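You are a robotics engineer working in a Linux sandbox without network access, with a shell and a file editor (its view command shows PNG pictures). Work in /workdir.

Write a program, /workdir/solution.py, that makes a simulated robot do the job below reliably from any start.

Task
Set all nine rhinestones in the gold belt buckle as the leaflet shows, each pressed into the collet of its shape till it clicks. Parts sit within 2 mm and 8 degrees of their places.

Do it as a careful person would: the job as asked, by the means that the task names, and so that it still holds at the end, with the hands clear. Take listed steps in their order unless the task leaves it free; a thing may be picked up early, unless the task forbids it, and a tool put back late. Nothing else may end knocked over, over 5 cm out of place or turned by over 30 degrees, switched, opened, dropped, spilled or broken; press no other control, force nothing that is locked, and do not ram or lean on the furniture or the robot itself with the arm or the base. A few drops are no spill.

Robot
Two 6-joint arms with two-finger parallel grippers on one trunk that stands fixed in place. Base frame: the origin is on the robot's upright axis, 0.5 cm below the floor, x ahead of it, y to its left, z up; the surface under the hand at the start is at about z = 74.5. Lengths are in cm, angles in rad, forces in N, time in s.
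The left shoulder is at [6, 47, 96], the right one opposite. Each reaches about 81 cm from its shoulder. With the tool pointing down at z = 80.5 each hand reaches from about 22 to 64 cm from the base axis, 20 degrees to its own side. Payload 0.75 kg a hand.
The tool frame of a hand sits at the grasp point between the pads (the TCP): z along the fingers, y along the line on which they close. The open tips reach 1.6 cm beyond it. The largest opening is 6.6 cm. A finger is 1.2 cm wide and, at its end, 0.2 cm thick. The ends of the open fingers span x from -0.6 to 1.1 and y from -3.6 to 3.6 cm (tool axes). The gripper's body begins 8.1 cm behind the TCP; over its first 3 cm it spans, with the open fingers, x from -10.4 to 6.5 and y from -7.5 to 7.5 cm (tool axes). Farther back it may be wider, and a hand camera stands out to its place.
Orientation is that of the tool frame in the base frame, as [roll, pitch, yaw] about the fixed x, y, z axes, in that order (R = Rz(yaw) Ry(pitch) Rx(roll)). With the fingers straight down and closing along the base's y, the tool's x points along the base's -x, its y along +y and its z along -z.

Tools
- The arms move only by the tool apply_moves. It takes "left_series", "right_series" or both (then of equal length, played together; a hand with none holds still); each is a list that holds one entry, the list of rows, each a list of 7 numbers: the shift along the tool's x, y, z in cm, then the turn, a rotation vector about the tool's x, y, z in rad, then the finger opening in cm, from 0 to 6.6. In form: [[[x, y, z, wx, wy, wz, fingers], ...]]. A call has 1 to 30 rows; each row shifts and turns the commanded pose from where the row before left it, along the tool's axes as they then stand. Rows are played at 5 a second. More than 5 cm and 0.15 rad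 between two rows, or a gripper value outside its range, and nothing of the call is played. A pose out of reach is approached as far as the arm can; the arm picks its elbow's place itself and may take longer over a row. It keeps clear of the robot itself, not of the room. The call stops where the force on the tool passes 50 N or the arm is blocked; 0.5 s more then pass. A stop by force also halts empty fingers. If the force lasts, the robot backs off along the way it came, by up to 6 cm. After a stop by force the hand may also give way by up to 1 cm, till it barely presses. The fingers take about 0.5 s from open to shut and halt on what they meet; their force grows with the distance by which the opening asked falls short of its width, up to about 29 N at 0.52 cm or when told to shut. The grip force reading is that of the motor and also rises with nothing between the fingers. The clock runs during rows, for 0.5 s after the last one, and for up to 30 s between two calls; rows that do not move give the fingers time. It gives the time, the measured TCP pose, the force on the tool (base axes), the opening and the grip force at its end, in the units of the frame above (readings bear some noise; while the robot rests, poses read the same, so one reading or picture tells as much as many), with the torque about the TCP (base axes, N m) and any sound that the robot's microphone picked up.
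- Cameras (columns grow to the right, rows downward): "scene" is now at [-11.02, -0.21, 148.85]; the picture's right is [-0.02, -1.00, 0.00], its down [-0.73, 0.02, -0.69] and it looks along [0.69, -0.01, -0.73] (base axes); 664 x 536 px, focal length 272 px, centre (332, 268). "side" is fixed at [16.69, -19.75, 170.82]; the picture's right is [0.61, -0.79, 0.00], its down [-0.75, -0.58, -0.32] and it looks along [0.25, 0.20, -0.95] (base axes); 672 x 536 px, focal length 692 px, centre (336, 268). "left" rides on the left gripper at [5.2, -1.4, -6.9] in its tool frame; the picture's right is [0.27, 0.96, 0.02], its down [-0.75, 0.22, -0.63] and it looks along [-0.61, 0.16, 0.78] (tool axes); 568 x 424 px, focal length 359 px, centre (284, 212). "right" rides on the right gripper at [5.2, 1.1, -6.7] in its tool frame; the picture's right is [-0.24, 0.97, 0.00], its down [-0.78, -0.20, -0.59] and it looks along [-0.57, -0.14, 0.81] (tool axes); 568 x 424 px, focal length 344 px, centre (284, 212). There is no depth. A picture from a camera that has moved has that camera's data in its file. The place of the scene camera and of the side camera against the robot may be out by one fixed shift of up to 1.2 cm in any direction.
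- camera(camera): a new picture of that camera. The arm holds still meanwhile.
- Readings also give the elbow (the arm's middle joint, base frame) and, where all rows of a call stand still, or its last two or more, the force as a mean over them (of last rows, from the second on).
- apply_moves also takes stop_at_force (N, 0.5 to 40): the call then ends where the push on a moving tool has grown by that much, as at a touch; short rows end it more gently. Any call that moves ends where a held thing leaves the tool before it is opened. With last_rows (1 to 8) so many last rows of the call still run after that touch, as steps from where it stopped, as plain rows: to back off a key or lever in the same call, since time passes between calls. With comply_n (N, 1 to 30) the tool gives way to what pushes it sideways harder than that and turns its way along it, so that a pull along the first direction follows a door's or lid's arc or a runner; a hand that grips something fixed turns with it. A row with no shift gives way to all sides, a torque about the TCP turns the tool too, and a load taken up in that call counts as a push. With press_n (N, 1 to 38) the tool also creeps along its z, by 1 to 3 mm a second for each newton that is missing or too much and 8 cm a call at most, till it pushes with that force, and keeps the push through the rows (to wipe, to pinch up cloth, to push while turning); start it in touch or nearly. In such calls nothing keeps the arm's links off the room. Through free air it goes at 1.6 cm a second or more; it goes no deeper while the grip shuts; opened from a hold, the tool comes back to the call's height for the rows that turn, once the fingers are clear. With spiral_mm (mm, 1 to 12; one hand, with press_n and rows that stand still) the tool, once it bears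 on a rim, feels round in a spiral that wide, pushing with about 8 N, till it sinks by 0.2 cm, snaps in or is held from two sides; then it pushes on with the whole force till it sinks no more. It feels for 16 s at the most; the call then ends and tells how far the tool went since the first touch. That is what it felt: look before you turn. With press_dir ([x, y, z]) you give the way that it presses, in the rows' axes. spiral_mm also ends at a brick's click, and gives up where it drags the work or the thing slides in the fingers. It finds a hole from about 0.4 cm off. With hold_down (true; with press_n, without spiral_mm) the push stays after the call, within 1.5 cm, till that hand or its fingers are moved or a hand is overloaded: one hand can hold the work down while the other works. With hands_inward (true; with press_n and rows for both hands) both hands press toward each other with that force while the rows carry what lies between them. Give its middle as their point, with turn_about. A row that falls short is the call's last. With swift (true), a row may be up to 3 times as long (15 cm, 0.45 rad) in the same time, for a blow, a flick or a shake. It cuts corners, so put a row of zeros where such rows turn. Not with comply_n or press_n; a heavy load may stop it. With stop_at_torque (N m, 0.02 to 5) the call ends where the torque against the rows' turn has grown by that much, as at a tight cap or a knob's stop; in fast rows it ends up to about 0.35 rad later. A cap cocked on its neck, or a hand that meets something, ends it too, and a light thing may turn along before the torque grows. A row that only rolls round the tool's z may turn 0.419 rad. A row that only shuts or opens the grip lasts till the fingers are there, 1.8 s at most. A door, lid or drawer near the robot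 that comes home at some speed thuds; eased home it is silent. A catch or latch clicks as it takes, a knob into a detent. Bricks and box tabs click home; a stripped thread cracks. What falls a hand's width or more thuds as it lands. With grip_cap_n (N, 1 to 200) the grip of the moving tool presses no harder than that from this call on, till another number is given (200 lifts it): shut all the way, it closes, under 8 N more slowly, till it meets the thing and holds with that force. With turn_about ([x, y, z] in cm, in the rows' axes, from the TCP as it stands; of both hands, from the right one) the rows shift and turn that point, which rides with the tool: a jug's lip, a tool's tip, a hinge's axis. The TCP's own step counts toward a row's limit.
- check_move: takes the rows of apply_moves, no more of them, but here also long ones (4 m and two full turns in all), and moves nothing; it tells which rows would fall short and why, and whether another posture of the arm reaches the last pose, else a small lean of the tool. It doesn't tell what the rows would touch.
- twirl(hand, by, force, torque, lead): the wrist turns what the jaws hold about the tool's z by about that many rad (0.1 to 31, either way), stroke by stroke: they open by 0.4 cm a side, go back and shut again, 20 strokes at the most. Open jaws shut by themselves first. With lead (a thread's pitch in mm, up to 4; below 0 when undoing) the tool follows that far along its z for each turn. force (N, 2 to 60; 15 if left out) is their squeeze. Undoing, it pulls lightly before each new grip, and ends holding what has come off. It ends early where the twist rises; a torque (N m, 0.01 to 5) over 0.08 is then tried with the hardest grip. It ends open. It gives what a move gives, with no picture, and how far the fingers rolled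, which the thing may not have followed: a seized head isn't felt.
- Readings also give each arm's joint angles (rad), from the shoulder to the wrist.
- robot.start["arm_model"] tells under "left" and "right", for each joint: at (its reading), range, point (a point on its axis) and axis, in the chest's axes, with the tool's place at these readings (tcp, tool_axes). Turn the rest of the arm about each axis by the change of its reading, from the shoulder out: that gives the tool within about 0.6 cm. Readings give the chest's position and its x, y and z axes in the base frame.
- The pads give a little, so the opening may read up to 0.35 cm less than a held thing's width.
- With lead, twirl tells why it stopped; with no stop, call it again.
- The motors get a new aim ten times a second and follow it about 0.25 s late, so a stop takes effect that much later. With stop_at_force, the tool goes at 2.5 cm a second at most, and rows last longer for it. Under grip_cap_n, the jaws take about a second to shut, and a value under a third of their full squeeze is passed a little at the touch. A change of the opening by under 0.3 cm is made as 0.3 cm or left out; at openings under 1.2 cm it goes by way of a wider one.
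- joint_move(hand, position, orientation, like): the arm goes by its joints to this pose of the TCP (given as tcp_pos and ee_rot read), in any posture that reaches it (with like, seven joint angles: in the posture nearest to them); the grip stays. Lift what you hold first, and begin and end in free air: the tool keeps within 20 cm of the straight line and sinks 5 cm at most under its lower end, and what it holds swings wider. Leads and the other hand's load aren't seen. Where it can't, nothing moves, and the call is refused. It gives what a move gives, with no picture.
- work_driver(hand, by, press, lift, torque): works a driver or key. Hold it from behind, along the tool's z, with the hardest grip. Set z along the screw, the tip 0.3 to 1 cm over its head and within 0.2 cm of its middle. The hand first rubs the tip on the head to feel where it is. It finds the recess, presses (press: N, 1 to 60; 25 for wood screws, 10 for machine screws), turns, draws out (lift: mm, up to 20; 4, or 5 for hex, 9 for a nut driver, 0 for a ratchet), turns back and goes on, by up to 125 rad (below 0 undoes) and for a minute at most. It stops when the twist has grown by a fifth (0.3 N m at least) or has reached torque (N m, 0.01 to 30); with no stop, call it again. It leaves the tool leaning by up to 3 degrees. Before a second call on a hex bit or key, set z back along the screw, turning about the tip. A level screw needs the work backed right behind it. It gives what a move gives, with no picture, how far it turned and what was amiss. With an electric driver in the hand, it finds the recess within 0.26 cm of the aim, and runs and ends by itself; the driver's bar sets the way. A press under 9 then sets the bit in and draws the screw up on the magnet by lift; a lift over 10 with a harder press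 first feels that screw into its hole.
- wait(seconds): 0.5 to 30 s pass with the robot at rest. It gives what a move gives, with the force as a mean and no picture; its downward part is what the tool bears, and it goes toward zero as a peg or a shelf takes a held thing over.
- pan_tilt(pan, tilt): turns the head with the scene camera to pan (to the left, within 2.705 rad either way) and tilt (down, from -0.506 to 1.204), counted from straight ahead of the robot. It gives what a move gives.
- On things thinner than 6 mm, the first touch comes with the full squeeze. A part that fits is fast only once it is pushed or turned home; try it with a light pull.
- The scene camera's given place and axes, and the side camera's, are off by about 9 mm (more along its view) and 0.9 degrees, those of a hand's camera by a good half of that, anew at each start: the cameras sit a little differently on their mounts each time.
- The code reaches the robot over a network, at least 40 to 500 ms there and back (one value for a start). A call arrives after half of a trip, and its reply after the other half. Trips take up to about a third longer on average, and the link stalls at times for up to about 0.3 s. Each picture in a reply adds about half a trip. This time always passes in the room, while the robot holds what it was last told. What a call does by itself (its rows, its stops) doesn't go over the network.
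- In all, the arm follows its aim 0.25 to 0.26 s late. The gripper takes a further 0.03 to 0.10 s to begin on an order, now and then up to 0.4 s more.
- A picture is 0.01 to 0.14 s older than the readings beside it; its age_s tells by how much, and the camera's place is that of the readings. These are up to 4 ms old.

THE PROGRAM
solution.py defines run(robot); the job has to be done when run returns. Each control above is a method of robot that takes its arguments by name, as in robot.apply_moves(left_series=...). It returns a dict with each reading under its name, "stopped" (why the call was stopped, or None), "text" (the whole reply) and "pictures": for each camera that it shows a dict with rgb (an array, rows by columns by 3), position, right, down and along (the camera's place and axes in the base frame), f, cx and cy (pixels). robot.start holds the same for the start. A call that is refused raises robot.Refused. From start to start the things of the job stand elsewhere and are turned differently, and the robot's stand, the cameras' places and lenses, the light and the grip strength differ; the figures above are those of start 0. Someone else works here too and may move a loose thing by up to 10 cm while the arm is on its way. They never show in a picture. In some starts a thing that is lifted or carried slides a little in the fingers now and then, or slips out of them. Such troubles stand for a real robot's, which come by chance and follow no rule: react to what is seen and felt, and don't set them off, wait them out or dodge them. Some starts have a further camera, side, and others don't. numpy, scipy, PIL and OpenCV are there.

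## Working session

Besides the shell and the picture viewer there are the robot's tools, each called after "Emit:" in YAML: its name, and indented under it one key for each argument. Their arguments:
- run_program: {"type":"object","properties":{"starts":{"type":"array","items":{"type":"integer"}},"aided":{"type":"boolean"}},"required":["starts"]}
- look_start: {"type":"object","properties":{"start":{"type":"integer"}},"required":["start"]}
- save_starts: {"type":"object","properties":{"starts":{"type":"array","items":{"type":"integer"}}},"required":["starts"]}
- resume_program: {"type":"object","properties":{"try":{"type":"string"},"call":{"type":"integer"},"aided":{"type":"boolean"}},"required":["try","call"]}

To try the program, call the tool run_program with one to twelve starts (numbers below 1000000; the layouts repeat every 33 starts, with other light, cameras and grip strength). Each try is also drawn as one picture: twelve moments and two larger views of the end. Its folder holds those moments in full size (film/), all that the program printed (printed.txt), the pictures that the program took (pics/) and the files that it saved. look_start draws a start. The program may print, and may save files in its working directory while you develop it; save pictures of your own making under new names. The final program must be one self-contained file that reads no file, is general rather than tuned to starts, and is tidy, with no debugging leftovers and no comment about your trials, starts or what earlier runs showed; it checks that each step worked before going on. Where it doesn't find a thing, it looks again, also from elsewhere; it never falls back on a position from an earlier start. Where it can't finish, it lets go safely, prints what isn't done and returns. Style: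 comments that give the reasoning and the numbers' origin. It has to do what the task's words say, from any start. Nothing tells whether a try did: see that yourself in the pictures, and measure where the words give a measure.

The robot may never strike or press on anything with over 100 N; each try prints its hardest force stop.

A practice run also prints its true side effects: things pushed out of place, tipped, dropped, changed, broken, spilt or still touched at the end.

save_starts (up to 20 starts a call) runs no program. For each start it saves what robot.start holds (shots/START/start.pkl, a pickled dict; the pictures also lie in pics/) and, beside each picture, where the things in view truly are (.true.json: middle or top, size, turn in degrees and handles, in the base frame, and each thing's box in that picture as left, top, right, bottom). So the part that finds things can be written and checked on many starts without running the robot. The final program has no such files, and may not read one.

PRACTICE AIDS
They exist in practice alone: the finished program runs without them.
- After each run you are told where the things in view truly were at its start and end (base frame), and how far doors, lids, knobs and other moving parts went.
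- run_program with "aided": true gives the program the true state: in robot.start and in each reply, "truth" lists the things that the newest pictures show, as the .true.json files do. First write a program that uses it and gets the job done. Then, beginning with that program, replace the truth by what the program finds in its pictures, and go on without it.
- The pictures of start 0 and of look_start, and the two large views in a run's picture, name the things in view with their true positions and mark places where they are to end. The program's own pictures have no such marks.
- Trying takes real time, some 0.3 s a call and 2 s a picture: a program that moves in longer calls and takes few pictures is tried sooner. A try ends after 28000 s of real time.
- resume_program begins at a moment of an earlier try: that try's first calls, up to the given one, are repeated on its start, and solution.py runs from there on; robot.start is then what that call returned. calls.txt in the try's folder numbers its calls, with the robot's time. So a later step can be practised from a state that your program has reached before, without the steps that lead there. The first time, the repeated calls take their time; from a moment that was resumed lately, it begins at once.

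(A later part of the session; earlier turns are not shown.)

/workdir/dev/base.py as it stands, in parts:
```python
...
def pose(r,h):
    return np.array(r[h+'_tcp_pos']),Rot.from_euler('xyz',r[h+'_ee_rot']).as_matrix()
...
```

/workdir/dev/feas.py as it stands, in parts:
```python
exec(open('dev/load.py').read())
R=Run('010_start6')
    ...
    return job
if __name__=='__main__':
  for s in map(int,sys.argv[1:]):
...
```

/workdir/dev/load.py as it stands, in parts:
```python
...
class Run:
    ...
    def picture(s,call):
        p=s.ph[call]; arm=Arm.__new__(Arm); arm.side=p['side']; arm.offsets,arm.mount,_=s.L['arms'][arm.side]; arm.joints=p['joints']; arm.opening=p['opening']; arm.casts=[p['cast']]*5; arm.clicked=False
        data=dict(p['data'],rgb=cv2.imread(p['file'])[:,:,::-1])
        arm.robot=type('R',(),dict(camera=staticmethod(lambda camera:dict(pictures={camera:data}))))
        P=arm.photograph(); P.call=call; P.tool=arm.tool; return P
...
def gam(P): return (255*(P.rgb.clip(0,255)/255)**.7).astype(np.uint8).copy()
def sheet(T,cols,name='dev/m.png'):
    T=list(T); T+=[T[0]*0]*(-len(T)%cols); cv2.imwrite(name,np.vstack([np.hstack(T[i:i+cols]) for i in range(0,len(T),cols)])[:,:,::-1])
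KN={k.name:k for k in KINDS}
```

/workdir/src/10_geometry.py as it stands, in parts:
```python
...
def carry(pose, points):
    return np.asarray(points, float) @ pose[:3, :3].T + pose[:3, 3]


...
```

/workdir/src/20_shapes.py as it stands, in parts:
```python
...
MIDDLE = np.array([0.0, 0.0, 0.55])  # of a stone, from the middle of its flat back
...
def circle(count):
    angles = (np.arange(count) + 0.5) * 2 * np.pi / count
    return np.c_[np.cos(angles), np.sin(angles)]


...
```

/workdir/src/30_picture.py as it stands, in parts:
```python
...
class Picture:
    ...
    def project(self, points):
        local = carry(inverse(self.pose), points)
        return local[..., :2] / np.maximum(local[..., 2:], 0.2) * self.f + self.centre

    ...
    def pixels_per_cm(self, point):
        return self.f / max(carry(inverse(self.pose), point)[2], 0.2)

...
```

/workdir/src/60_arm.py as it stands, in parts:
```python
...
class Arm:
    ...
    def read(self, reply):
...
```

```bash
cd /workdir && for s in 3 7 8 16; do echo "--- $s"; grep -B1 -A1 -E "landed" runs/016_start$s/log.txt | grep -v "^--" | cut -c1-100 | paste - - - | sed 's/  */ /g' | cut -c1-210; done
```

```text
--- 3
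[107] settle 1 [-0.003 -0.03 0.005] [ 1. 7. -10. 1. 1. 1.]	[108] landed [ 0.044 -0.044 0.152] [-5.71 5.32 1.9 ]	[109] TRUE [0.23 0.1 0.35] yaw -0.3 tilt 1 [76.2, 77.4]
[153] settle 1 [-0.055 0.013 -0.071] [ 1. 5. -6. 1. -1. 2.]	[154] landed [0.064 0.061 0.041] [-4.61 -5.84 2.15]	[155] TRUE [0.24 0.14 0.35] yaw -0.2 tilt 1 [76.2, 77.4]
[221] settle 2 [-0.014 0.013 0. ] [-0. 5. -4. 8. -2. -5.]	[222] landed [-0.028 -0.031 -0.062] [-3.73 3.94 1.05]	[223] TRUE [0.24 0.03 0.25] yaw -1.4 tilt 4 [76.0, 77.4]
[263] settle 1 [ 0.005 -0.032 -0.021] [ 3. 5. -4. 1. -3. 2.]	[264] landed [-0.013 -0.068 0.117] [-5.51 4.44 3.48]	[265] TRUE [0.27 0.05 0.35] yaw -0.5 tilt 0 [76.1, 77.4]
[314] settle 0 [-0.024 -0.021 -0.007] [ 2. 0. 6. 2. -13. -2.]	[315] landed [ 0.005 -0.064 0.055] [-4.76 4.64 2. ]	[316] TRUE [0.3 0.12 0.25] yaw 0.5 tilt 1 [76.1, 77.4]
[617] settle 1 [ 0.016 -0.042 0.022] [ 1. 5. -4. 6. -4. -1.]	[618] landed [ 0.047 -0.039 0.049] [-3.82 4.35 1.65]	[619] TRUE [0.32 0.05 0.35] yaw -0.4 tilt 1 [76.1, 77.4]
[692] settle 4 [-0.026 0.038 -0.016] [ 1. -8. 22. 4. -14. -4.]	[693] landed [-0.026 0.017 -0.029] [-5.91 -6.91 2.07]	[694] TRUE [0.26 0.18 0.25] yaw -1.6 tilt 1 [76.1, 77.4]
[756] settle 2 [-0.011 0.05 0.022] [ 1. 7. -9. 4. 2. -2.]	[757] landed [-0.045 -0.019 0.007] [-3.98 4.64 0.92]	[758] TRUE [0.23 0.17 0.25] yaw -0.1 tilt 1 [76.0, 77.3]
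[802] settle 0 [-0.008 -0.019 0.048] [ 1. 4. -7. 4. -0. 0.]	[803] landed [ 0.024 -0.041 -0.046] [-4.94 -5.79 1.22]	[804] TRUE [0.22 0.05 0.15] yaw -0.5 tilt 1 [76.0, 77.3]
[845] settle 1 [ 0.035 0.022 -0.006] [ 2. 8. -11. 2. 3. -1.]	[846] landed [ 0.084 -0.039 0.091] [-6.18 4.85 3.06]	[847] TRUE [0.34 0.04 0.35] yaw 0.2 tilt 1 [76.2, 77.4]
[891] settle 3 [-0.008 0.03 0.002] [ 1. 7. -12. 3. 1. 5.]	[892] landed [ 0.044 -0.012 0.001] [-5.48 -5.16 1.4 ]	[893] TRUE [0.22 0.15 0.25] yaw 0.3 tilt 1 [76.1, 77.3]
--- 7
[104] settle 2 [-0.036 -0.052 0.003] [ 1. 1. -2. 1. -5. 1.]	[105] landed [ 0.024 -0.04 0.037] [-5.1 4.19 2.13]	[106] TRUE [0.44 0.1 0.28] yaw 0.5 tilt 1 [76.6, 77.9]
[162] settle 2 [ 0.016 0.01 -0.035] [ 1. 0. -3. 2. 10. -1.]	[163] landed [ 0.039 -0.049 -0.029] [-2.28 2.43 1.83]	[164] TRUE [0.42 0.03 0.18] yaw 0.5 tilt 1 [76.6, 77.9]
[204] settle 2 [-0.013 -0.017 -0.065] [ 0. 4. -6. 5. -1. -4.]	[205] landed [-0.026 -0.083 0.01 ] [-3.43 2.97 2.63]	[206] TRUE [0.4 0.09 0.28] yaw 0.4 tilt 1 [76.6, 77.9]
[246] settle 2 [-0.032 0.009 -0.049] [ 0. 2. -2. 3. -6. -5.]	[247] landed [-0.024 -0.05 -0.052] [-3.71 4.05 1.43]	[248] TRUE [0.39 0.1 0.18] yaw 0.6 tilt 1 [76.6, 77.8]
[287] settle 5 [ 0.102 -0.063 0.124] [ 3. 17. 1. -0. -14. -1.]	[288] landed [ 0.125 -0.074 0.461] [-7.74 7.97 15.71]	[289] TRUE [0.51 0.14 0.78] yaw -0.4 tilt 4 [77.1, 78.5]
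[326] settle 0 [-0.013 0.016 0.022] [ 1. 2. -2. 3. -5. -2.]	[327] landed [ 0.127 -0.105 0.348] [-4.63 5.31 6.03]	[328] TRUE [0.61 0.04 0.78] yaw 0.6 tilt 4 [77.1, 78.5]
[374] settle 5 [ 0.097 -0.046 0.349] [ 1. 25. 9. -5. -19. -2.]	[375] landed [ 0.151 -0.066 0.7 ] [-10.76 11.13 22.48]	[376] TRUE [0.51 0.04 0.88] yaw -0.4 tilt 174 [77.2, 78.6]
[450] settle 5 [-0.004 -0.071 0.203] [ 0. 20. 8. 3. -22. -1.]	[451] landed [ 0.093 -0.146 0.496] [-9.7 9.73 21.1 ]	[452] TRUE [0.51 0.04 0.88] yaw -0.4 tilt 4 [77.2, 78.6]
[476] settle 4 [0.011 0.029 0.092] [ 1. 5. 3. 5. -12. -1.]	[477] landed [ 0.106 -0.125 0.459] [-6.05 6. 9.9 ]	[478] TRUE [ 0.31 -0.06 0.88] yaw -1.4 tilt 5 [77.2, 78.6]
[521] settle 5 [-0.005 0.022 0.129] [ 3. 16. 4. 2. -11. -4.]	[522] landed [ 0.145 -0.16 0.456] [-7.34 7.31 15.05]	[523] TRUE [ 0.41 -0.06 0.88] yaw -0.4 tilt 5 [77.2, 78.6]
[547] settle 4 [0.068 0.036 0.083] [ 2. 7. -1. 1. -6. -1.]	[548] landed [0.149 0.169 0.415] [-2.94 -5.34 5.67]	[549] TRUE [0.56 0.26 0.58] yaw 1.6 tilt 4 [76.9, 78.3]
[601] settle 5 [-0.042 0.106 -0.221] [ 1. 6. -4. 7. -5. -1.]	[602] landed [ 0.133 -0.031 0.103] [-4.75 3.37 4.02]	[603] TRUE [0.54 0.16 0.18] yaw 1.6 tilt 5 [76.5, 78.0]
[641] settle 1 [-0.042 -0.001 -0.013] [ 1. 1. -3. 2. 0. 5.]	[642] landed [-0.097 0.004 -0.141] [-3.26 2.4 0.79]	[643] TRUE [0.34 0.06 0.08] yaw 0.6 tilt 1 [76.4, 77.7]
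[712] settle 1 [-0.033 -0.006 -0.02 ] [ 1. 3. -5. 4. 0. 1.]	[713] landed [-0.018 -0.054 -0.081] [-3.31 2.3 0.89]	[714] TRUE [ 0.34 0.06 -0.02] yaw -1.4 tilt 1 [76.4, 77.6]
[817] settle 3 [-0.041 -0.046 -0.014] [ 1. 4. -6. 3. 3. -2.]	[818] landed [-0.072 -0.028 -0.165] [-3.28 2.22 1.33]	[819] TRUE [ 0.24 0.06 -0.12] yaw -1.4 tilt 2 [76.3, 77.6]
[917] settle 5 [0.011 0.055 0.054] [ 1. 24. 3. 4. -25. 1.]	[918] landed [ 0.197 -0.252 0.372] [-8.57 8.4 21.47]	[919] TRUE [ 0.61 -0.03 0.88] yaw -0.4 tilt 5 [77.2, 78.6]
[980] settle 3 [ 0.035 -0.049 0.021] [ 0. 2. -2. 7. -3. -5.]	[981] landed [ 0.068 -0.058 0.347] [-6.56 4.42 7.17]	[982] TRUE [0.51 0.1 0.48] yaw -3.4 tilt 2 [76.9, 78.2]
[1003] settle 5 [ 0.033 -0.015 0.162] [ 2. 17. -5. 5. -7. -4.]	[1004] landed [ 0.202 -0.079 0.181] [-6.02 4.93 10.41]	[1005] TRUE [0.49 0.15 0.68] yaw 0.6 tilt 2 [77.1, 78.3]
[1050] settle 5 [0.019 0.064 0.117] [ 2. 16. -7. 8. -4. -12.]	[1051] landed [ 0.234 -0.017 0.233] [-7.02 6.07 11.07]	[1052] TRUE [0.61 0.1 0.58] yaw 3.6 tilt 88 [76.6, 78.6]
[1097] settle 5 [ 0.094 -0.029 0.109] [ 3. 18. -3. 7. -11. -7.]	[1098] landed [ 0.201 -0.055 0.474] [-9.31 7.34 18.07]	[1099] TRUE [0.61 0.1 0.48] yaw 1.6 tilt 172 [76.8, 78.2]
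[1187] settle 2 [-0.04 -0.003 -0.025] [ 0. 4. -8. 4. 4. 0.]	[1188] landed [ 0.005 -0.041 0.312] [-5.35 3.92 5.65]	[1189] TRUE [0.41 0.1 0.48] yaw -0.4 tilt 1 [76.9, 78.2]
[1229] settle 2 [-0.006 0.042 -0.032] [-1. 3. -6. 7. 2. -4.]	[1230] landed [0.064 0.017 0.315] [-5.58 4.68 6.01]	[1231] TRUE [0.51 0.1 0.48] yaw -2.4 tilt 0 [76.9, 78.1]
--- 8
[121] settle 2 [0.051 0.022 0.066] [ 0. 3. -1. 3. -8. -1.]	[122] landed [0.044 0.049 0.034] [-3.78 -4.73 1.46]	[123] TRUE [0.18 0.06 0.31] yaw 0.1 tilt 1 [77.4, 78.6]
[188] settle 2 [ 0.015 -0.01 -0.019] [ -0. 6. -11. 3. 1. -5.]	[189] landed [-0.042 -0.017 0.079] [-5.74 -5.8 1.82]	[190] TRUE [ 0.11 -0.01 0.41] yaw -0.4 tilt 1 [77.5, 78.8]
[235] settle 4 [ 0.025 -0.054 0.043] [ 1. 4. -7. -0. -3. -0.]	[236] landed [0.028 0.021 0.118] [-4.65 -6.08 2.05]	[237] TRUE [0.1 0.07 0.41] yaw 3.8 tilt 1 [77.5, 78.7]
[273] settle 1 [ 0.046 -0.001 -0.008] [ 1. 4. -5. 3. -5. 0.]	[274] landed [ 0.065 0. -0.038] [-5.29 -5.18 1.08]	[275] TRUE [ 0.35 -0.06 0.51] yaw -2.9 tilt 5 [77.5, 78.9]
[314] settle 3 [-0.038 0.05 -0.007] [ 0. 6. -8. 6. -2. 0.]	[315] landed [0.093 0.065 0.107] [-7.17 -5.7 2.85]	[316] TRUE [0.18 0.13 0.41] yaw 0.5 tilt 1 [77.5, 78.8]
[362] settle 0 [-0.033 -0.003 -0.076] [-1. 4. -5. 4. -3. -1.]	[363] landed [ 0.007 -0.092 -0.002] [-6.23 5.7 1.78]	[364] TRUE [ 0.07 -0.11 0.21] yaw 3.6 tilt 3 [77.3, 78.6]
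[409] settle 2 [0.048 0.036 0.042] [ 1. 4. -6. 1. -2. -3.]	[410] landed [0.046 0.09 0.179] [-4.33 -5.44 1.97]	[411] TRUE [0.05 0.1 0.51] yaw 0.8 tilt 2 [77.5, 78.8]
[460] settle 0 [-0.009 -0.022 -0.039] [ 0. 5. -8. -0. -4. 1.]	[461] landed [0.018 0.005 0.038] [-4.12 -5.43 1.31]	[462] TRUE [0.12 0.05 0.31] yaw -0.9 tilt 1 [77.4, 78.6]
[532] settle 3 [0.05 0.05 0.042] [ -1. 0. 2. 3. -10. -6.]	[533] landed [ 0.059 0.047 -0.016] [-4.15 -5.48 1.72]	[534] TRUE [ 0.18 -0.02 0.31] yaw -3.5 tilt 6 [77.3, 78.7]
[574] settle 4 [-0.008 0.065 0.008] [ 0. 6. -11. 2. 2. -2.]	[575] landed [0.001 0.031 0.025] [-5.59 -6.04 1.24]	[576] TRUE [0.18 0.02 0.41] yaw -0.9 tilt 2 [77.5, 78.7]
[617] settle 0 [-0.02 0.023 0.004] [ 1. 10. -16. 2. 6. -1.]	[618] landed [-0.003 0.065 0.044] [-6.07 -6.49 1.31]	[619] TRUE [0.08 0.12 0.41] yaw 1.1 tilt 3 [77.5, 78.8]
[664] settle 2 [-0.037 -0.043 0.089] [ 1. 3. -5. 1. -3. 1.]	[665] landed [0.079 0.01 0.045] [-6.36 4.42 1.73]	[666] TRUE [ 0.12 -0.04 0.31] yaw 1.1 tilt 1 [77.4, 78.6]
[730] settle 1 [-0.029 0.01 -0.032] [ 0. 1. 3. 4. -13. -2.]	[731] landed [0.067 0.033 0.098] [-6.53 -6.45 2.57]	[732] TRUE [0.12 0.06 0.31] yaw 2.1 tilt 1 [77.4, 78.7]
[790] settle 0 [-0.007 -0.008 0.069] [ 1. -2. 6. 6. -16. 1.]	[791] landed [0.082 0.03 0.181] [-4.34 -4.48 1.69]	[792] TRUE [0.12 0.06 0.51] yaw -4.9 tilt 1 [77.5, 78.8]
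--- 16
[103] settle 2 [-0.009 0.049 -0.01 ] [ 2. 6. -7. 1. -1. -0.]	[104] landed [0.032 0.001 0.007] [-5.66 4.8 2.53]	[105] TRUE [-0.47 -0.17 0.16] yaw -0.7 tilt 1 [76.5, 77.8]
[179] settle 3 [ 0.043 -0.057 -0.006] [-0. 3. -5. 4. -3. -4.]	[180] landed [ 0. -0.067 0.043] [-5.68 4.78 2.38]	[181] TRUE [-0.42 -0.27 0.16] yaw -0.3 tilt 1 [76.6, 77.9]
[221] settle 0 [ 0.008 -0.026 -0.066] [ 2. 6. -6. -4. -3. 3.]	[222] landed [ 0.041 -0. 0.013] [-4.95 -6.9 1.35]	[223] TRUE [-0.41 -0.22 0.16] yaw 0.0 tilt 1 [76.6, 77.9]
[263] settle 1 [-0.042 0.004 0.016] [ 1. 3. -3. 5. -5. 4.]	[264] landed [ 0.122 -0.196 0.366] [-4.25 3.81 5.1 ]	[265] TRUE [-0.09 -0.33 0.36] yaw -11.3 tilt 3 [76.8, 78.1]
[305] settle 1 [0.05 0.024 0.06 ] [ 0. 4. -9. 5. -3. -3.]	[306] landed [0.219 0.109 0.202] [-4.85 -5.55 1.91]	[307] TRUE [-0.28 -0.08 0.36] yaw 0.3 tilt 1 [76.8, 78.1]
[377] settle 2 [-0.032 -0.029 0.06 ] [ 1. 5. -6. 5. -4. -3.]	[378] landed [ 0.026 -0.008 -0.007] [-3.96 -5.32 0.81]	[379] TRUE [-0.45 -0.21 0.16] yaw -0.2 tilt 1 [76.5, 77.8]
[446] settle 4 [ 0.064 -0.01 -0.046] [ 2. 4. -4. 5. -4. 0.]	[447] landed [ 0.033 -0.048 -0.039] [-5.61 5.11 1.51]	[448] TRUE [-0.38 -0.19 0.16] yaw 3.1 tilt 1 [76.5, 77.8]
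[500] settle 1 [ 0.02 -0.023 -0.032] [ 2. 4. -6. 1. -1. 4.]	[501] landed [0.056 0.131 0.041] [-4.81 4.22 0.78]	[502] TRUE [-0.43 -0.13 0.16] yaw -1.7 tilt 1 [76.6, 77.9]
[552] settle 2 [ 0.021 -0.061 -0.069] [ 1. 8. -12. 5. 2. 2.]	[553] landed [ 0.14 -0.043 0.037] [-6.48 5.21 2.31]	[554] TRUE [-0.33 -0.23 0.16] yaw -0.7 tilt 1 [76.5, 77.8]
[623] settle 0 [ 0.044 -0.023 -0.002] [ 2. 7. -12. 1. 3. 2.]	[624] landed [ 0.063 -0.118 -0.036] [-5.77 5.03 0.7 ]	[625] TRUE [-0.43 -0.33 0.06] yaw 1.3 tilt 2 [76.5, 77.8]
[681] settle 4 [0.027 0.038 0.047] [ 1. 2. 0. 11. -6. 1.]	[682] landed [ 0.069 -0.014 -0.027] [-2.82 3.93 1.06]	[683] TRUE [-0.44 -0.23 0.06] yaw -0.7 tilt 1 [76.5, 77.8]
[708] settle 5 [ 0.031 0.091 -0.137] [ 3. 5. -10. 0. 2. 6.]	[709] landed [ 0.02 -0.061 0.02 ] [-5.1 3.16 0.94]	[710] TRUE [-0.43 -0.23 0.16] yaw 5.3 tilt 1 [76.5, 77.8]
[814] settle 1 [ 0.021 -0.012 0.032] [ 2. 2. -2. 4. -5. 1.]	[815] landed [-0.031 0.066 -0.089] [-3.45 5.63 1.02]	[816] TRUE [-0.54 -0.13 0.06] yaw 1.3 tilt 1 [76.4, 77.7]
[841] settle 1 [-0.029 0.019 -0.066] [ 1. 3. -1. -3. -7. 6.]	[842] landed [-0.093 -0.041 -0.161] [-5.21 3.17 1.09]	[843] TRUE [-0.53 -0.23 -0.14] yaw -0.7 tilt 0 [76.3, 77.6]
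```

```bash
cd /workdir && awk -F'[][]' '$2>=246 && $2<=283' runs/016_start16/log.txt | grep -vE "calibrated|noted|relay " | cut -c1-150; echo; awk -F'[][]' '$2>=205 && $2<=290' runs/016_start7/log.txt | grep -E "gripped|fit_buckle|==|measure" | cut -c1-150
```

```text
[246]   TRUE [-0.41 -0.23 -0.04] yaw 0.3 tilt 0 [76.4, 77.7]
[246] == advance pointed purple [56.199 14.533 74.535] t 562.1
[250] lying pointed purple 0.276 0.215 5.874
[250] measure pointed purple [56.3  14.47 74.4 ] tilt 0.0 misfit 0.215 | err [0.4  0.17 0.1 ] 0.6 true tilt 0
[250] direct 1.353 left (-6.5625, 0) lean -18.0
[253]   settle 0 [-0.006 -0.046 -0.087] [ 1.  6. -9.  3. -2.  2.]
[255]   settle 0 [ 0.038 -0.098 -0.048] [ 1.  6. -9.  3. -2.  2.]
[256]   settle 1 [ 0.063 -0.087  0.003] [ 1.  3. -3.  5. -5.  1.]
[257] gripped 1.25 1.335 [ 0.202  0.3   -0.019] [-5.65  4.13  1.58] [-0.665  1.058  0.883  0.323  1.093 -1.267]
[260]   settle 0 [ 0.023  0.015 -0.048] [ 1.  3. -3.  5. -5.  1.]
[261] held pointed purple [48.64 10.67 78.21] tilt 0.1 misfit 2.107 | err [0.14 0.17 0.11] 1.0 true tilt 0
[261] slid pointed purple [48.67 10.61 78.3 ] tilt 3.3 misfit 0.431 | err [0.17 0.11 0.2 ] 10.9 true tilt 0
[261]   moved in hand [-0.066 -0.064  0.012 -0.002  0.001  0.001] [-0.165 -0.073  0.109  0.014  0.053  0.173]
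[261] fit_buckle 49 0.246 [-0.03   0.011 -0.018  0.002  0.002  0.01 ]
[262]   settle 0 [0.056 0.051 0.024] [ 1.  3. -3.  5. -5.  1.]
[263]   settle 1 [-0.042  0.004  0.016] [ 1.  3. -3.  5. -5.  4.]
[264] landed [ 0.122 -0.196  0.366] [-4.25  3.81  5.1 ]
[265]   TRUE [-0.09 -0.33  0.36] yaw -11.3 tilt 3 [76.8, 78.1]
[267] == advance pointed purple [48.609 10.542 77.549] t 604.9
[271] lying pointed purple 0.413 0.214 10.163
[271] measure pointed purple [48.74 10.78 77.43] tilt 0.0 misfit 0.214 | err [0.44 0.18 0.23] 2.2 true tilt 12
[271] fit_buckle 66 0.145 [ 0.037  0.034 -0.007  0.007  0.006 -0.013]
[271] in collet -0.042 0.142 0.394 [174.587   0.   ]
[271] pressing left 0.188 14.324
[273]   settle 0 [-0.06  -0.127  0.026] [ 1.  3. -3.  5. -5.  4.]
[274] fit_buckle 39 0.157 [ 0.038 -0.014  0.014  0.001 -0.    -0.002]
[275]   settle 0 [-0.032  0.018  0.113] [ 1.  3. -3.  5. -5.  4.]
[276]   settle 1 [ 0.     0.01  -0.056] [ 0.  6. -7.  7. -2.  1.]
[278]   press 5 [-1.49  1.48  4.2 ] [ 0.032 -0.101 -0.067]
[279]   press 8 [-1.17  1.    7.36] [ 0.065 -0.113 -0.076]
[280]   press 11 [-2.2   1.38 12.4 ] [ 0.062 -0.111 -0.107]
[281] TEXT heard: snap
[281]   press 14 [ 0.04  0.08 14.58] [ 0.04  -0.054 -0.197]
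[282] CLICK pointed purple (-6.5625, 0)

[208] == advance square green [43.879  7.731 77.176] t 556.9
[212] measure square green [43.83  7.67 77.13] tilt 30.6 misfit 0.197 | err [-0.47 -0.23 -0.07] -7.0 true tilt 0
[212] fit_buckle 74 0.256 [ 0.032 -0.041 -0.014  0.002  0.     0.   ]
[220] gripped 2.19 2.101 [0.167 0.06  0.109] [-3.71  2.59  2.88] [-0.662  0.733  1.498 -0.575  0.678 -1.848]
[227] == advance square green [30.42   8.812 74.668] t 613.8
[231] measure square green [29.73  8.8  74.33] tilt 0.0 misfit 0.227 | err [-0.37 -0.   -0.07] 0.6 true tilt 0
[239] gripped 1.6 1.711 [ 0.09  -0.007  0.021] [-1.87  2.16  1.96] [-0.963  0.694  1.597 -0.112  0.896 -0.888]
[243] fit_buckle 55 0.33 [-0.117  0.081 -0.015  0.001 -0.    -0.003]
[250] == advance square green [43.893  7.853 77.112] t 671.0
[254] measure square green [43.81  7.76 77.09] tilt 22.2 misfit 0.217 | err [-0.49 -0.24 -0.11] -4.6 true tilt 0
[254] fit_buckle 70 0.251 [ 0.04  -0.032 -0.01   0.003  0.001 -0.001]
[259] gripped 2.2 1.985 [ 0.111 -0.016  0.019] [-2.81  2.54  1.74] [-0.801  0.902  1.077 -0.004  1.144  0.677]
[265] == advance square green [30.444  8.903 74.921] t 709.8
[269] measure square green [30.61  9.08 74.31] tilt 0.0 misfit 0.323 | err [-0.39 -0.02 -0.09] -0.4 true tilt 0
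[276] gripped 1.6 1.711 [-0.054 -0.032  0.037] [-2.3   2.87  1.11] [-0.936  0.655  1.677 -0.148  0.783 -1.617]
```

```bash
cd /workdir && grep -E "==|PRINT|CLICK|measure|direct|gripped|in collet" runs/016_start8/log.txt | cut -c1-135 | sed -n 1,200p | grep -vE "^\[[0-9]+\] gripped" | awk '{print}' | cut -c1-125 | head -120
```

```text
[83] == advance oblong red [50.664 19.332 75.294] t 236.1
[87] measure oblong red [50.77 19.43 75.41] tilt 19.5 misfit 0.164 | err [ 0.17  0.03 -0.19] -0.3 true tilt 18
[100] == advance oblong red [37.789 -7.426 75.304] t 281.5
[106] measure oblong red [37.76 -7.56 75.11] tilt 0.0 misfit 0.186 | err [-0.04  0.04 -0.09] 0.2 true tilt 0
[106] direct 0.025 right (0, 0) lean 6.0
[125] == advance oblong red [48.463 -4.509 77.862] t 342.8
[130] measure oblong red [48.47 -4.58 77.86] tilt 0.0 misfit 0.263 | err [-0.13 -0.08 -0.04] -1.3 true tilt 0
[130] in collet 0.061 -0.023 0.172 [-0.503  0.   ]
[144] CLICK oblong red (0, 0)
[146] == advance square green [56.602  2.494 75.294] t 390.1
[153] measure square green [56.9   2.78 75.02] tilt 0.0 misfit 0.176 | err [-0.   -0.02 -0.18] -0.6 true tilt 0
[153] direct 7.604 left (-3.519, 0) lean -36.0
[169] == advance square green [37.753 -7.605 75.113] t 459.3
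[175] measure square green [37.75 -7.93 75.06] tilt 0.0 misfit 0.245 | err [-0.05 -0.03 -0.14] -0.6 true tilt 0
[175] direct 0.025 right (3.519, 0) lean 6.0
[192] == advance square green [48.75  -8.008 77.908] t 516.8
[196] measure square green [48.78 -8.08 78.02] tilt 0.0 misfit 0.332 | err [-0.12 -0.08  0.12] 0.4 true tilt 0
[196] in collet 0.058 -0.018 0.333 [-179.916    0.   ]
[206] CLICK square green (3.519, 0)
[208] == advance square green [27.256  4.782 75.294] t 552.0
[214] measure square green [27.42  5.   75.17] tilt 0.0 misfit 0.266 | err [ 0.02  0.1  -0.03] -1.2 true tilt 0
[220] measure square green [27.27  4.96 75.3 ] tilt 0.0 misfit 0.367 | err [-0.13  0.06  0.1 ] -0.8 true tilt 0
[220] direct 0.18 right (-3.519, 0) lean 18.0
[239] == advance square green [48.123 -1.047 77.949] t 638.0
[243] measure square green [48.09 -1.1  77.89] tilt 0.0 misfit 0.364 | err [-0.11 -0.1  -0.01] 1.5 true tilt 0
[243] in collet 0.062 -0.027 0.203 [-179.497    0.   ]
[252] CLICK square green (-3.519, 0)
[254] == advance pointed purple [34.703 -2.864 75.294] t 671.4
[259] measure pointed purple [34.75 -2.61 75.18] tilt 0.0 misfit 0.283 | err [-0.05  0.09 -0.02] -0.9 true tilt 0
[259] direct 0.025 right (6.5625, 0) lean 6.0
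[277] == advance pointed purple [ 49.017 -11.04   77.79 ] t 725.0
[281] measure pointed purple [ 49.04 -11.    77.83] tilt 17.7 misfit 0.357 | err [-0.16 -0.   -0.17] 4.5 true tilt 18
[281] in collet 0.011 0.064 0.149 [-7.368 17.743]
[294] == advance pointed purple [35.617 -5.628 75.05 ] t 766.4
[298] measure pointed purple [35.76 -5.12 75.15] tilt 0.0 misfit 0.308 | err [-0.24  0.08 -0.05] -0.7 true tilt 0
[298] direct 0.025 right (6.5625, 0) lean 6.0
[318] == advance pointed purple [ 49.212 -10.965  77.934] t 821.5
[322] measure pointed purple [ 49.11 -11.04  77.87] tilt 14.9 misfit 0.318 | err [-0.09 -0.04 -0.03] 2.5 true tilt 0
[322] in collet 0.008 0.029 0.181 [ 2.972 14.948]
[336] CLICK pointed purple (6.5625, 0)
[338] == advance pointed purple [31.029  0.435 75.294] t 867.5
[342] measure pointed purple [30.56  0.88 75.21] tilt 0.0 misfit 0.193 | err [-0.14  0.08  0.01] 0.4 true tilt 0
[348] measure pointed purple [30.75  0.88 75.22] tilt 0.0 misfit 0.201 | err [0.05 0.08 0.02] -0.5 true tilt 0
[348] direct 0.09 left (-6.5625, 0) lean 12.0
[366] == advance pointed purple [47.843  1.915 77.829] t 937.9
[370] measure pointed purple [47.87  1.89 77.82] tilt 0.0 misfit 0.621 | err [-0.03 -0.01 -0.08] 0.4 true tilt 0
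[370] in collet 0.044 0.009 0.131 [0.009 0.   ]
[387] CLICK pointed purple (-6.5625, 0)
[389] == advance round pink [ 57.363 -13.873  75.294] t 988.0
[395] measure round pink [ 57.46 -13.45  74.98] tilt 0.0 misfit 0.219 | err [-0.04 -0.05 -0.22] -1.8 true tilt 0
[395] direct 0.506 right (-1.997, -3.233) lean -12.0
[413] == advance round pink [45.091 -2.801 78.005] t 1048.9
[417] measure round pink [45.13 -2.9  77.9 ] tilt 0.0 misfit 0.914 | err [ 0.03 -0.1  -0.  ] -0.2 true tilt 0
[417] in collet 0.048 -0.004 0.207 [119.959   0.   ]
[431] CLICK round pink (-1.997, -3.233)
[433] == advance round pink [42.136  7.921 75.294] t 1094.5
[439] measure round pink [42.1   7.42 76.16] tilt 0.0 misfit 0.246 | err [ 0.1   0.02 -0.04] -1.3 true tilt 0
[446] measure round pink [42.    7.41 76.26] tilt 0.0 misfit 0.345 | err [0.   0.01 0.06] 0.2 true tilt 0
[446] direct 0.374 right (-1.997, 3.233) lean 24.0
[464] == advance round pink [51.502 -2.246 77.867] t 1177.5
[469] measure round pink [51.49 -2.3  77.64] tilt 170.3 misfit 0.479 | err [-0.11 -0.1  -0.26] -12.5 true tilt 0
[469] in collet 0.049 -0.024 0.073 [-161.842  170.317]
[486] == advance round pink [35.751 -5.35  75.529] t 1244.3
[492] measure round pink [35.94 -5.57 75.19] tilt 88.1 misfit 0.22 | err [-0.06  0.03 -0.11] 6.7 true tilt 90
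[509] == advance round pink [35.592 -5.817 75.237] t 1313.5
[515] measure round pink [35.6  -5.89 75.16] tilt 0.0 misfit 0.292 | err [-0.1   0.01 -0.04] -1.4 true tilt 0
[515] direct 0.025 right (1.997, -3.233) lean 6.0
[536] == advance round pink [45.376 -6.733 77.811] t 1379.9
[540] measure round pink [45.39 -6.85 77.85] tilt 0.0 misfit 0.413 | err [-0.11 -0.05 -0.05] -3.3 true tilt 0
[540] in collet -0.016 -0.012 0.158 [113.48   0.  ]
[551] CLICK round pink (1.997, -3.233)
[553] == advance round pink [ 59.248 -21.118  75.294] t 1417.0
[557] measure round pink [ 59.64 -20.97  74.92] tilt 0.0 misfit 0.147 | err [-0.06 -0.17 -0.28] -1.7 true tilt 0
[557] direct 0.09 right (1.997, 3.233) lean 12.0
[578] == advance round pink [51.823 -6.183 77.855] t 1477.2
[583] measure round pink [51.93 -6.44 77.85] tilt 104.0 misfit 0.671 | err [ 0.03 -0.24 -0.05] 8.1 true tilt 0
[583] in collet 0.236 0.03 0.237 [-171.875  103.992]
[598] == advance round pink [35.52  -5.815 75.334] t 1537.2
[602] measure round pink [35.65 -5.48 75.16] tilt 0.0 misfit 0.292 | err [-0.15  0.12 -0.04] -0.4 true tilt 0
[602] direct 0.09 right (1.997, 3.233) lean 12.0
[621] == advance round pink [51.818 -6.147 77.872] t 1588.6
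[626] measure round pink [51.88 -6.27 77.85] tilt 0.0 misfit 0.425 | err [-0.02 -0.07 -0.05] 2.0 true tilt 0
[626] in collet 0.062 0.049 0.157 [33.085  0.   ]
[639] CLICK round pink (1.997, 3.233)
[641] == advance round pink [59.199 19.697 75.294] t 1635.4
[647] measure round pink [59.48 19.91 74.94] tilt 0.0 misfit 0.153 | err [ 0.18 -0.09 -0.26] -1.5 true tilt 0
[647] direct 0.91 left (-1.997, 3.233) lean 36.0
[668] == advance round pink [51.558 -2.25  77.873] t 1707.1
[675] measure round pink [51.59 -2.45 77.75] tilt 100.6 misfit 0.277 | err [-0.01 -0.15 -0.15] -2.4 true tilt 0
[675] in collet 0.143 0.087 0.132 [-121.345  100.592]
[691] == advance round pink [35.522 -5.649 75.639] t 1776.9
[695] measure round pink [35.88 -5.99 75.23] tilt 91.4 misfit 0.218 | err [-0.12  0.01 -0.07] 6.1 true tilt 90
[709] == advance round pink [35.523 -5.596 75.493] t 1826.1
[714] measure round pink [35.24 -5.36 75.18] tilt 0.0 misfit 0.277 | err [-0.06  0.04 -0.02] -3.3 true tilt 0
[714] direct 0.172 right (-1.997, 3.233) lean 18.0
[734] == advance round pink [51.544 -2.224 77.929] t 1890.4
[739] measure round pink [51.48 -2.28 77.91] tilt 171.1 misfit 0.455 | err [-0.02 -0.08  0.01] 0.7 true tilt 0
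[739] in collet 0.02 0.01 0.34 [-86.291 171.071]
[754] == advance round pink [35.51  -5.393 75.584] t 1950.1
[759] measure round pink [35.75 -5.91 75.23] tilt 82.9 misfit 0.176 | err [-0.15  0.09 -0.07] -2.6 true tilt 90
[773] == advance round pink [35.514 -5.557 75.464] t 2004.3
[778] measure round pink [35.27 -5.37 75.16] tilt 0.0 misfit 0.268 | err [-0.13  0.03 -0.04] 5.8 true tilt 0
[778] direct 0.172 right (-1.997, 3.233) lean 18.0
[794] == advance round pink [51.561 -2.228 78.012] t 2057.8
[799] measure round pink [51.47 -2.39 77.89] tilt 0.0 misfit 0.594 | err [-0.03 -0.09 -0.01] -4.2 true tilt 0
[799] in collet 0.124 -0.021 0.198 [67.811  0.   ]
[810] CLICK round pink (-1.997, 3.233)
```

```bash
cd /workdir && cat > dev/t7.py <<'E'
exec(open('dev/load.py').read())
def tile(P,kind,pose,scale,o,text,N=300,half=2.3,extra=None):
    uv=P.project(carry(pose,MIDDLE)); w=P.pixels_per_cm(pose[:3,3])*half; sc=N/(2*w)
    im=cv2.warpAffine(gam(P),np.array([[1/sc,0,uv[0]-w],[0,1/sc,uv[1]-w]]),(N,N),flags=cv2.INTER_CUBIC|cv2.WARP_INVERSE_MAP)
    cv2.polylines(im,[cv2.convexHull(((P.project(carry(pose,kind.corners*scale))-uv+w)*sc*16).astype(np.int32))],True,(0,255,255),1,cv2.LINE_AA,4)
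    if o is not None:
        for q in (o-uv+w)*sc: cv2.circle(im,tuple(int(v*16) for v in q),14,(255,255,255),-1,cv2.LINE_AA,4)
    cv2.putText(im,f'{P.call} {text}',(2,14),0,.5,(0,255,0),1); return im
if __name__=='__main__':
    T=[]
    for name in ('016_start16','016_start8','016_start3'):
        R=Run(name)
        for f in R.fits:
            if f['tag']=='slid' and 'purple' in f['kind']:
                c,o=f['sights'][0]; T.append(tile(R.picture(c),KN[f['kind']],f['pose'],R.scale,o,name[-2:]+' %.2f'%f['misfit']))
    sheet(T,5)
E
rm -f dev/m.png; python3 dev/t7.py
```

```text
(no output)
```

View /workdir/dev/m.png

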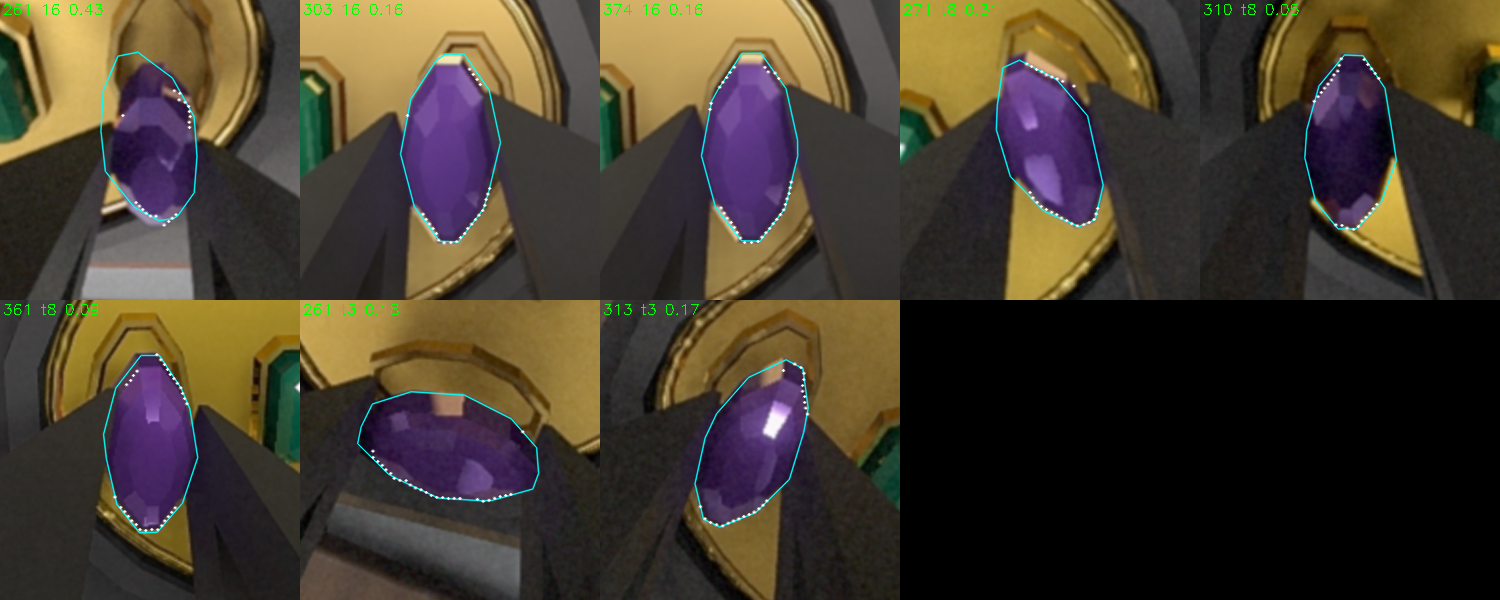

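```bash
cd /workdir && awk -F'[][]' '$2>=335 && $2<=470' runs/016_start3/log.txt | grep -vE "calibrated|noted|lying" | sed 's/array//g; s/np.float64//g; s/  */ /g' | cut -c1-190 | head -70
```

```text
[335] TEXT heard: snap
[335] press 20 [ 3.04 -4.1 22.28] [ 0.036 -0.076 -0.154]
[336] CLICK pointed purple (-6.5625, 0)
[338] TRUE [0.32 0.1 0.05] yaw 0.4 tilt 0 [75.9, 77.1]
[338] == advance pointed purple [59.934 0.43 73.728] t 838.9
[342] PRINT Trying again: the pointed purple stone isn't where it was
[342] == advance pointed purple [63.94 -1.003 74.007] t 845.8
[347] measure pointed purple [64.14 -1.02 73.8 ] tilt 0.0 misfit 0.264 | err [-0.16 -0.02 -0. ] -0.3 true tilt 0
[347] direct 118.693 right (6.5625, 0) lean 42.0
[347] relay left [((111.1), ([ 5.52, 0.94, 0.09, -0.33, 0.17, 0.83])), ((110.9), ([ 5.63, 0.95, -0.04, -0.24, 0.21, 0.85])), ((111.7), ([ 2.33, -0.94, -0.18, 0.3 , 0.2 , 0.82])), ((111.4), (
[347] relay right [((28.2), ([-0.19, 0.57, 0.65, -0.49, 0.58, 0.89])), ((52.3), ([ 3.02, -0.52, -0.74, 0.15, 0.35, 0.83])), ((56.1), ([ 4.69, -0.64, 0.71, 0.5 , 0.59, 0.45])), ((55.7), ([ 1.
[352] settle 0 [-0.111 -0.184 -0.367] [ 2. 8. -7. -2. 0. 4.]
[353] settle 1 [ 0.045 0.075 -0.034] [ 3. 10. -21. 5. 10. -6.]
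[355] settle 0 [0.189 0.102 0.391] [ 3. 10. -21. 5. 10. -6.]
[356] settle 1 [ 0.209 -0.01 0.489] [ 2. 6. -2. 9. -7. -1.]
[357] settle 2 [0.168 0.013 0.424] [ 4. 13. -6. 12. 0. -0.]
[357] PRINT Trying again: a finger met something beside the stone
[357] == advance pointed purple [64.143 -1.02 73.74 ] t 887.9
[363] measure pointed purple [64.05 -1.17 73.78] tilt 0.0 misfit 0.221 | err [-0.25 -0.17 -0.02] -1.0 true tilt 0
[363] direct 116.868 right (6.5625, 0) lean 42.0
[363] relay left [((111.1), ([ 5.59, 0.95, -0.05, -0.25, 0.21, 0.82])), ((111.1), ([ 5.62, 0.95, -0.04, -0.21, 0.21, 0.9 ])), ((111.6), ([ 2.36, -0.95, -0.13, 0.3 , 0.22, 0.89])), ((111.7), 
[363] relay right [((49.7), ([ 4.75, -0.66, 0.75, 0.16, 0.6 , 0.45])), ((25.3), ([-0.19, 0.54, 0.66, -0.5 , 0.58, 0.85])), ((26.2), ([ 2.87, -0.42, -0.75, 0.47, 0.6 , 0.69])), ((49.5), ([ 1.
[365] settle 0 [-0.14 0.191 -0.058] [ 3. 10. -21. 5. 10. -6.]
[366] settle 1 [ 0.118 -0.136 -0.002] [ 0. 4. -8. -7. -6. 4.]
[367] settle 2 [ 0.027 -0.005 0. ] [ 1. 4. -7. 7. -7. -4.]
[369] settle 0 [0.128 0.092 0.406] [ 1. 4. -7. 7. -7. -4.]
[370] settle 1 [ 0.206 -0.015 0.316] [ 1. 9. -9. 12. 1. -10.]
[371] settle 2 [0.168 0.004 0.309] [ 4. 10. -4. -4. -0. 7.]
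[372] gripped 0.0 2.584 [-0.133 0.221 -0.158] [-0.43 -0.61 1.67] [ 0.692 1.223 0.737 -0.18 0.354 -1.892]
[372] PRINT Trying again: the fingers didn't shut on the stone
[372] == advance pointed purple [64.054 -1.169 73.72 ] t 932.4
[378] measure pointed purple [64.09 -1.14 73.74] tilt 0.0 misfit 0.201 | err [-0.21 -0.14 -0.06] -0.8 true tilt 0
[378] direct 117.548 right (6.5625, 0) lean 42.0
[378] relay left [((112.0), ([ 5.46, 0.94, 0.14, -0.32, 0.23, 0.59])), ((111.3), ([ 5.56, 0.95, 0.07, -0.29, 0.17, 0.87])), ((111.8), ([ 2.36, -0.95, -0.11, 0.32, 0.2 , 0.89])), ((111.8), ([
[378] relay right [((29.6), ([-0.18, 0.57, 0.64, -0.5 , 0.6 , 0.9 ])), ((54.1), ([ 4.72, -0.63, 0.73, 0.5 , 0.59, 0.45])), ((28.4), ([ 2.89, -0.42, -0.75, 0.5 , 0.6 , 0.9 ])), ((52.7), ([ 1.
[380] settle 0 [-0.405 -0.061 -0.886] [ 4. 10. 6. 8. -10. -3.]
[381] settle 1 [-0.072 -0.073 -0.124] [ 2. 4. -4. 2. -7. 3.]
[382] before pointed purple [64.08 -1.18 73.73] tilt 0.0 misfit 0.509 | err [-0.22 -0.18 -0.07] -1.1 true tilt 0
[383] settle 0 [ 0.132 -0.071 0.146] [ 2. 4. -4. 2. -7. 3.]
[384] settle 1 [0.143 0.029 0.206] [ 3. 3. 3. 15. -14. -11.]
[385] settle 2 [0.02 0.074 0.214] [ 4. 5. 2. 9. -6. 1.]
[386] gripped 0.0 2.645 [-0.308 0.201 -0.303] [-4.31 -3.16 2.43] [0.649 1.218 0.753 0.197 0.33 0.962]
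[386] PRINT Trying again: the fingers didn't shut on the stone
[386] == advance pointed purple [64.079 -1.182 73.669] t 972.7
[391] measure pointed purple [64.12 -1.2 73.71] tilt 0.0 misfit 0.243 | err [-0.18 -0.2 -0.09] 0.0 true tilt 0
[391] direct 117.169 right (6.5625, 0) lean 42.0
[391] relay left [((111.6), ([ 5.54, 0.95, 0.06, -0.27, 0.18, 0.88])), ((111.6), ([ 5.62, 0.95, -0.05, -0.26, 0.21, 0.89])), ((115.1), ([ 2.03, -0.95, -0.39, 0.36, 0.33, 0.65])), ((112.6), (
[391] relay right [((41.4), ([-0.01, 0.56, 0.75, -0.5 , 0.6 , 0.46])), ((54.8), ([ 4.7 , -0.71, 0.75, 0.27, 0.6 , 0.45])), ((32.2), ([ 2.89, -0.42, -0.75, 0.5 , 0.59, 0.67])), ((54.8), ([ 0.
[393] settle 0 [-0.21 -0.014 -0.619] [ 5. 7. 1. -11. -5. 16.]
[394] settle 1 [-0.142 0.004 -0.091] [ 2. -1. 3. 3. -8. 3.]
[395] settle 2 [ 0.005 -0.013 0.026] [ 2. 1. -3. -2. -8. 3.]
[396] before pointed purple [64.15 -1.17 73.7 ] tilt 0.0 misfit 0.444 | err [-0.15 -0.17 -0.1 ] -0.5 true tilt 0
[397] settle 0 [ 0.054 -0.051 0.082] [ 2. 1. -3. -2. -8. 3.]
[398] settle 1 [0.034 0.016 0.096] [ 2. 3. -5. 1. -5. 0.]
[399] settle 2 [-0. -0.036 0.098] [ 2. 4. -9. -9. 0. 12.]
[400] gripped 0.0 2.607 [-0.022 0.025 0.038] [-3.66 -2.38 2.03] [0.647 1.22 0.737 0.167 0.341 0.981]
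[400] PRINT Trying again: the fingers didn't shut on the stone
[427] == advance pointed purple [64.148 -1.172 73.639] t 1057.9
[433] measure pointed purple [64.15 -1.06 73.79] tilt 0.0 misfit 0.199 | err [-0.15 -0.06 -0.01] -0.2 true tilt 0
[433] direct 118.422 right (6.5625, 0) lean 42.0
[433] relay left [((111.0), ([ 5.54, 0.95, 0.05, -0.24, 0.21, 0.83])), ((111.1), ([ 5.62, 0.95, -0.04, -0.23, 0.2 , 0.87])), ((112.4), ([ 2.4 , -0.94, -0.08, 0.5 , 0.3 , 0.8 ])), ((111.6), (
[433] relay right [((31.8), ([-0.26, 0.42, 0.75, -0.5 , 0.59, 0.73])), ((37.3), ([ 3.06, -0.53, -0.73, 0.5 , 0.59, 0.45])), ((56.7), ([ 4.69, -0.64, 0.71, 0.5 , 0.6 , 0.49])), ((55.9), ([ 1.
[438] settle 0 [-0.045 0.062 -0.134] [ 2. 6. -10. -3. -1. 5.]
[440] settle 0 [0.088 0.207 0.33 ] [ 2. 6. -10. -3. -1. 5.]
[441] settle 1 [ 0.27 -0.185 0.29 ] [ 0. 5. -1. 3. -4. 3.]
[442] settle 2 [0.134 0.023 0.32 ] [ 4. 10. -4. 3. 2. -0.]
[443] gripped 0.0 2.62 [-0.364 -0.006 -0.597] [-5.41 -4.64 2.59] [ 0.658 1.22 0.757 0.171 0.334 -2.163]
[443] PRINT Trying again: the fingers didn't shut on the stone
[443] == advance pointed purple [64.148 -1.056 73.735] t 1112.6
[448] measure pointed purple [64.11 -0.9 73.76] tilt 0.0 misfit 0.234 | err [-0.19 -0.1 -0.04] -0.5 true tilt 0
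```

```bash
cd /workdir && cat > dev/t8.py <<'E'
exec(open('dev/load.py').read())
R=Run(sys.argv[1]); a,b=int(sys.argv[2]),int(sys.argv[3]); T=[]
for c in sorted(R.ph):
    if a<=c<=b:
        im=gam(R.picture(c)); cv2.putText(im,str(c),(4,20),0,.7,(0,255,0),2); T.append(im)
sheet(T[:9],3)
E
rm -f dev/m.png; grep -nE "==|PRINT" runs/016_start3/log.txt | sed -n 1,40p | cut -c1-110
```

```text
54:[87] == advance oblong red [39.683 11.657 74.007] t 256.2
74:[111] == advance oblong red [50.121  1.952 76.746] t 310.5
95:[133] == advance square green [37.104 -6.106 74.007] t 354.2
114:[157] == advance square green [50.522 -1.475 76.635] t 415.3
133:[178] == advance square green [ 62.506 -21.224  74.007] t 458.7
147:[197] == advance square green [39.207  0.847 73.711] t 512.1
168:[225] == advance square green [49.633  5.534 76.536] t 582.4
188:[246] == advance pointed purple [41.271  6.28  74.007] t 626.0
205:[267] == advance pointed purple [49.322  8.588 76.711] t 674.1
217:[283] == advance pointed purple [59.852  0.444 74.007] t 715.3
229:[297] PRINT Trying again: the fingers didn't shut on the stone
230:[297] == advance pointed purple [39.204  0.77  73.767] t 754.9
247:[318] == advance pointed purple [49.406  8.611 76.649] t 799.5
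266:[338] == advance pointed purple [59.934  0.43  73.728] t 838.9
268:[342] PRINT Trying again: the pointed purple stone isn't where it was
269:[342] == advance pointed purple [63.94  -1.003 74.007] t 845.8
280:[357] PRINT Trying again: a finger met something beside the stone
281:[357] == advance pointed purple [64.143 -1.02  73.74 ] t 887.9
294:[372] PRINT Trying again: the fingers didn't shut on the stone
295:[372] == advance pointed purple [64.054 -1.169 73.72 ] t 932.4
308:[386] PRINT Trying again: the fingers didn't shut on the stone
309:[386] == advance pointed purple [64.079 -1.182 73.669] t 972.7
323:[400] PRINT Trying again: the fingers didn't shut on the stone
324:[427] == advance pointed purple [64.148 -1.172 73.639] t 1057.9
335:[443] PRINT Trying again: the fingers didn't shut on the stone
336:[443] == advance pointed purple [64.148 -1.056 73.735] t 1112.6
348:[457] PRINT Trying again: a finger met something beside the stone
350:[511] == advance pointed purple [64.115 -0.904 73.695] t 1254.6
362:[523] PRINT Trying again: the fingers didn't shut on the stone
363:[523] == advance pointed purple [64.119 -0.926 73.68 ] t 1291.5
374:[536] PRINT Trying again: a finger met something beside the stone
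375:[564] == advance pointed purple [64.169 -0.896 73.645] t 1383.3
387:[577] PRINT Trying again: the fingers didn't shut on the stone
388:[577] == advance pointed purple [64.093 -0.954 73.701] t 1423.7
400:[590] PRINT Trying again: a finger met something beside the stone
401:[590] == advance pointed purple [ 74.661 -24.317  74.007] t 1460.3
402:[597] PRINT Trying again: the pointed purple stone isn't where it was
403:[597] == advance round pink [36.103  5.33  74.007] t 1486.7
422:[621] == advance round pink [46.632  3.707 76.644] t 1543.2
436:[635] PRINT Trying again: the left arm stopped: stopped in row 5 (left hand): the held thing left the tool
```

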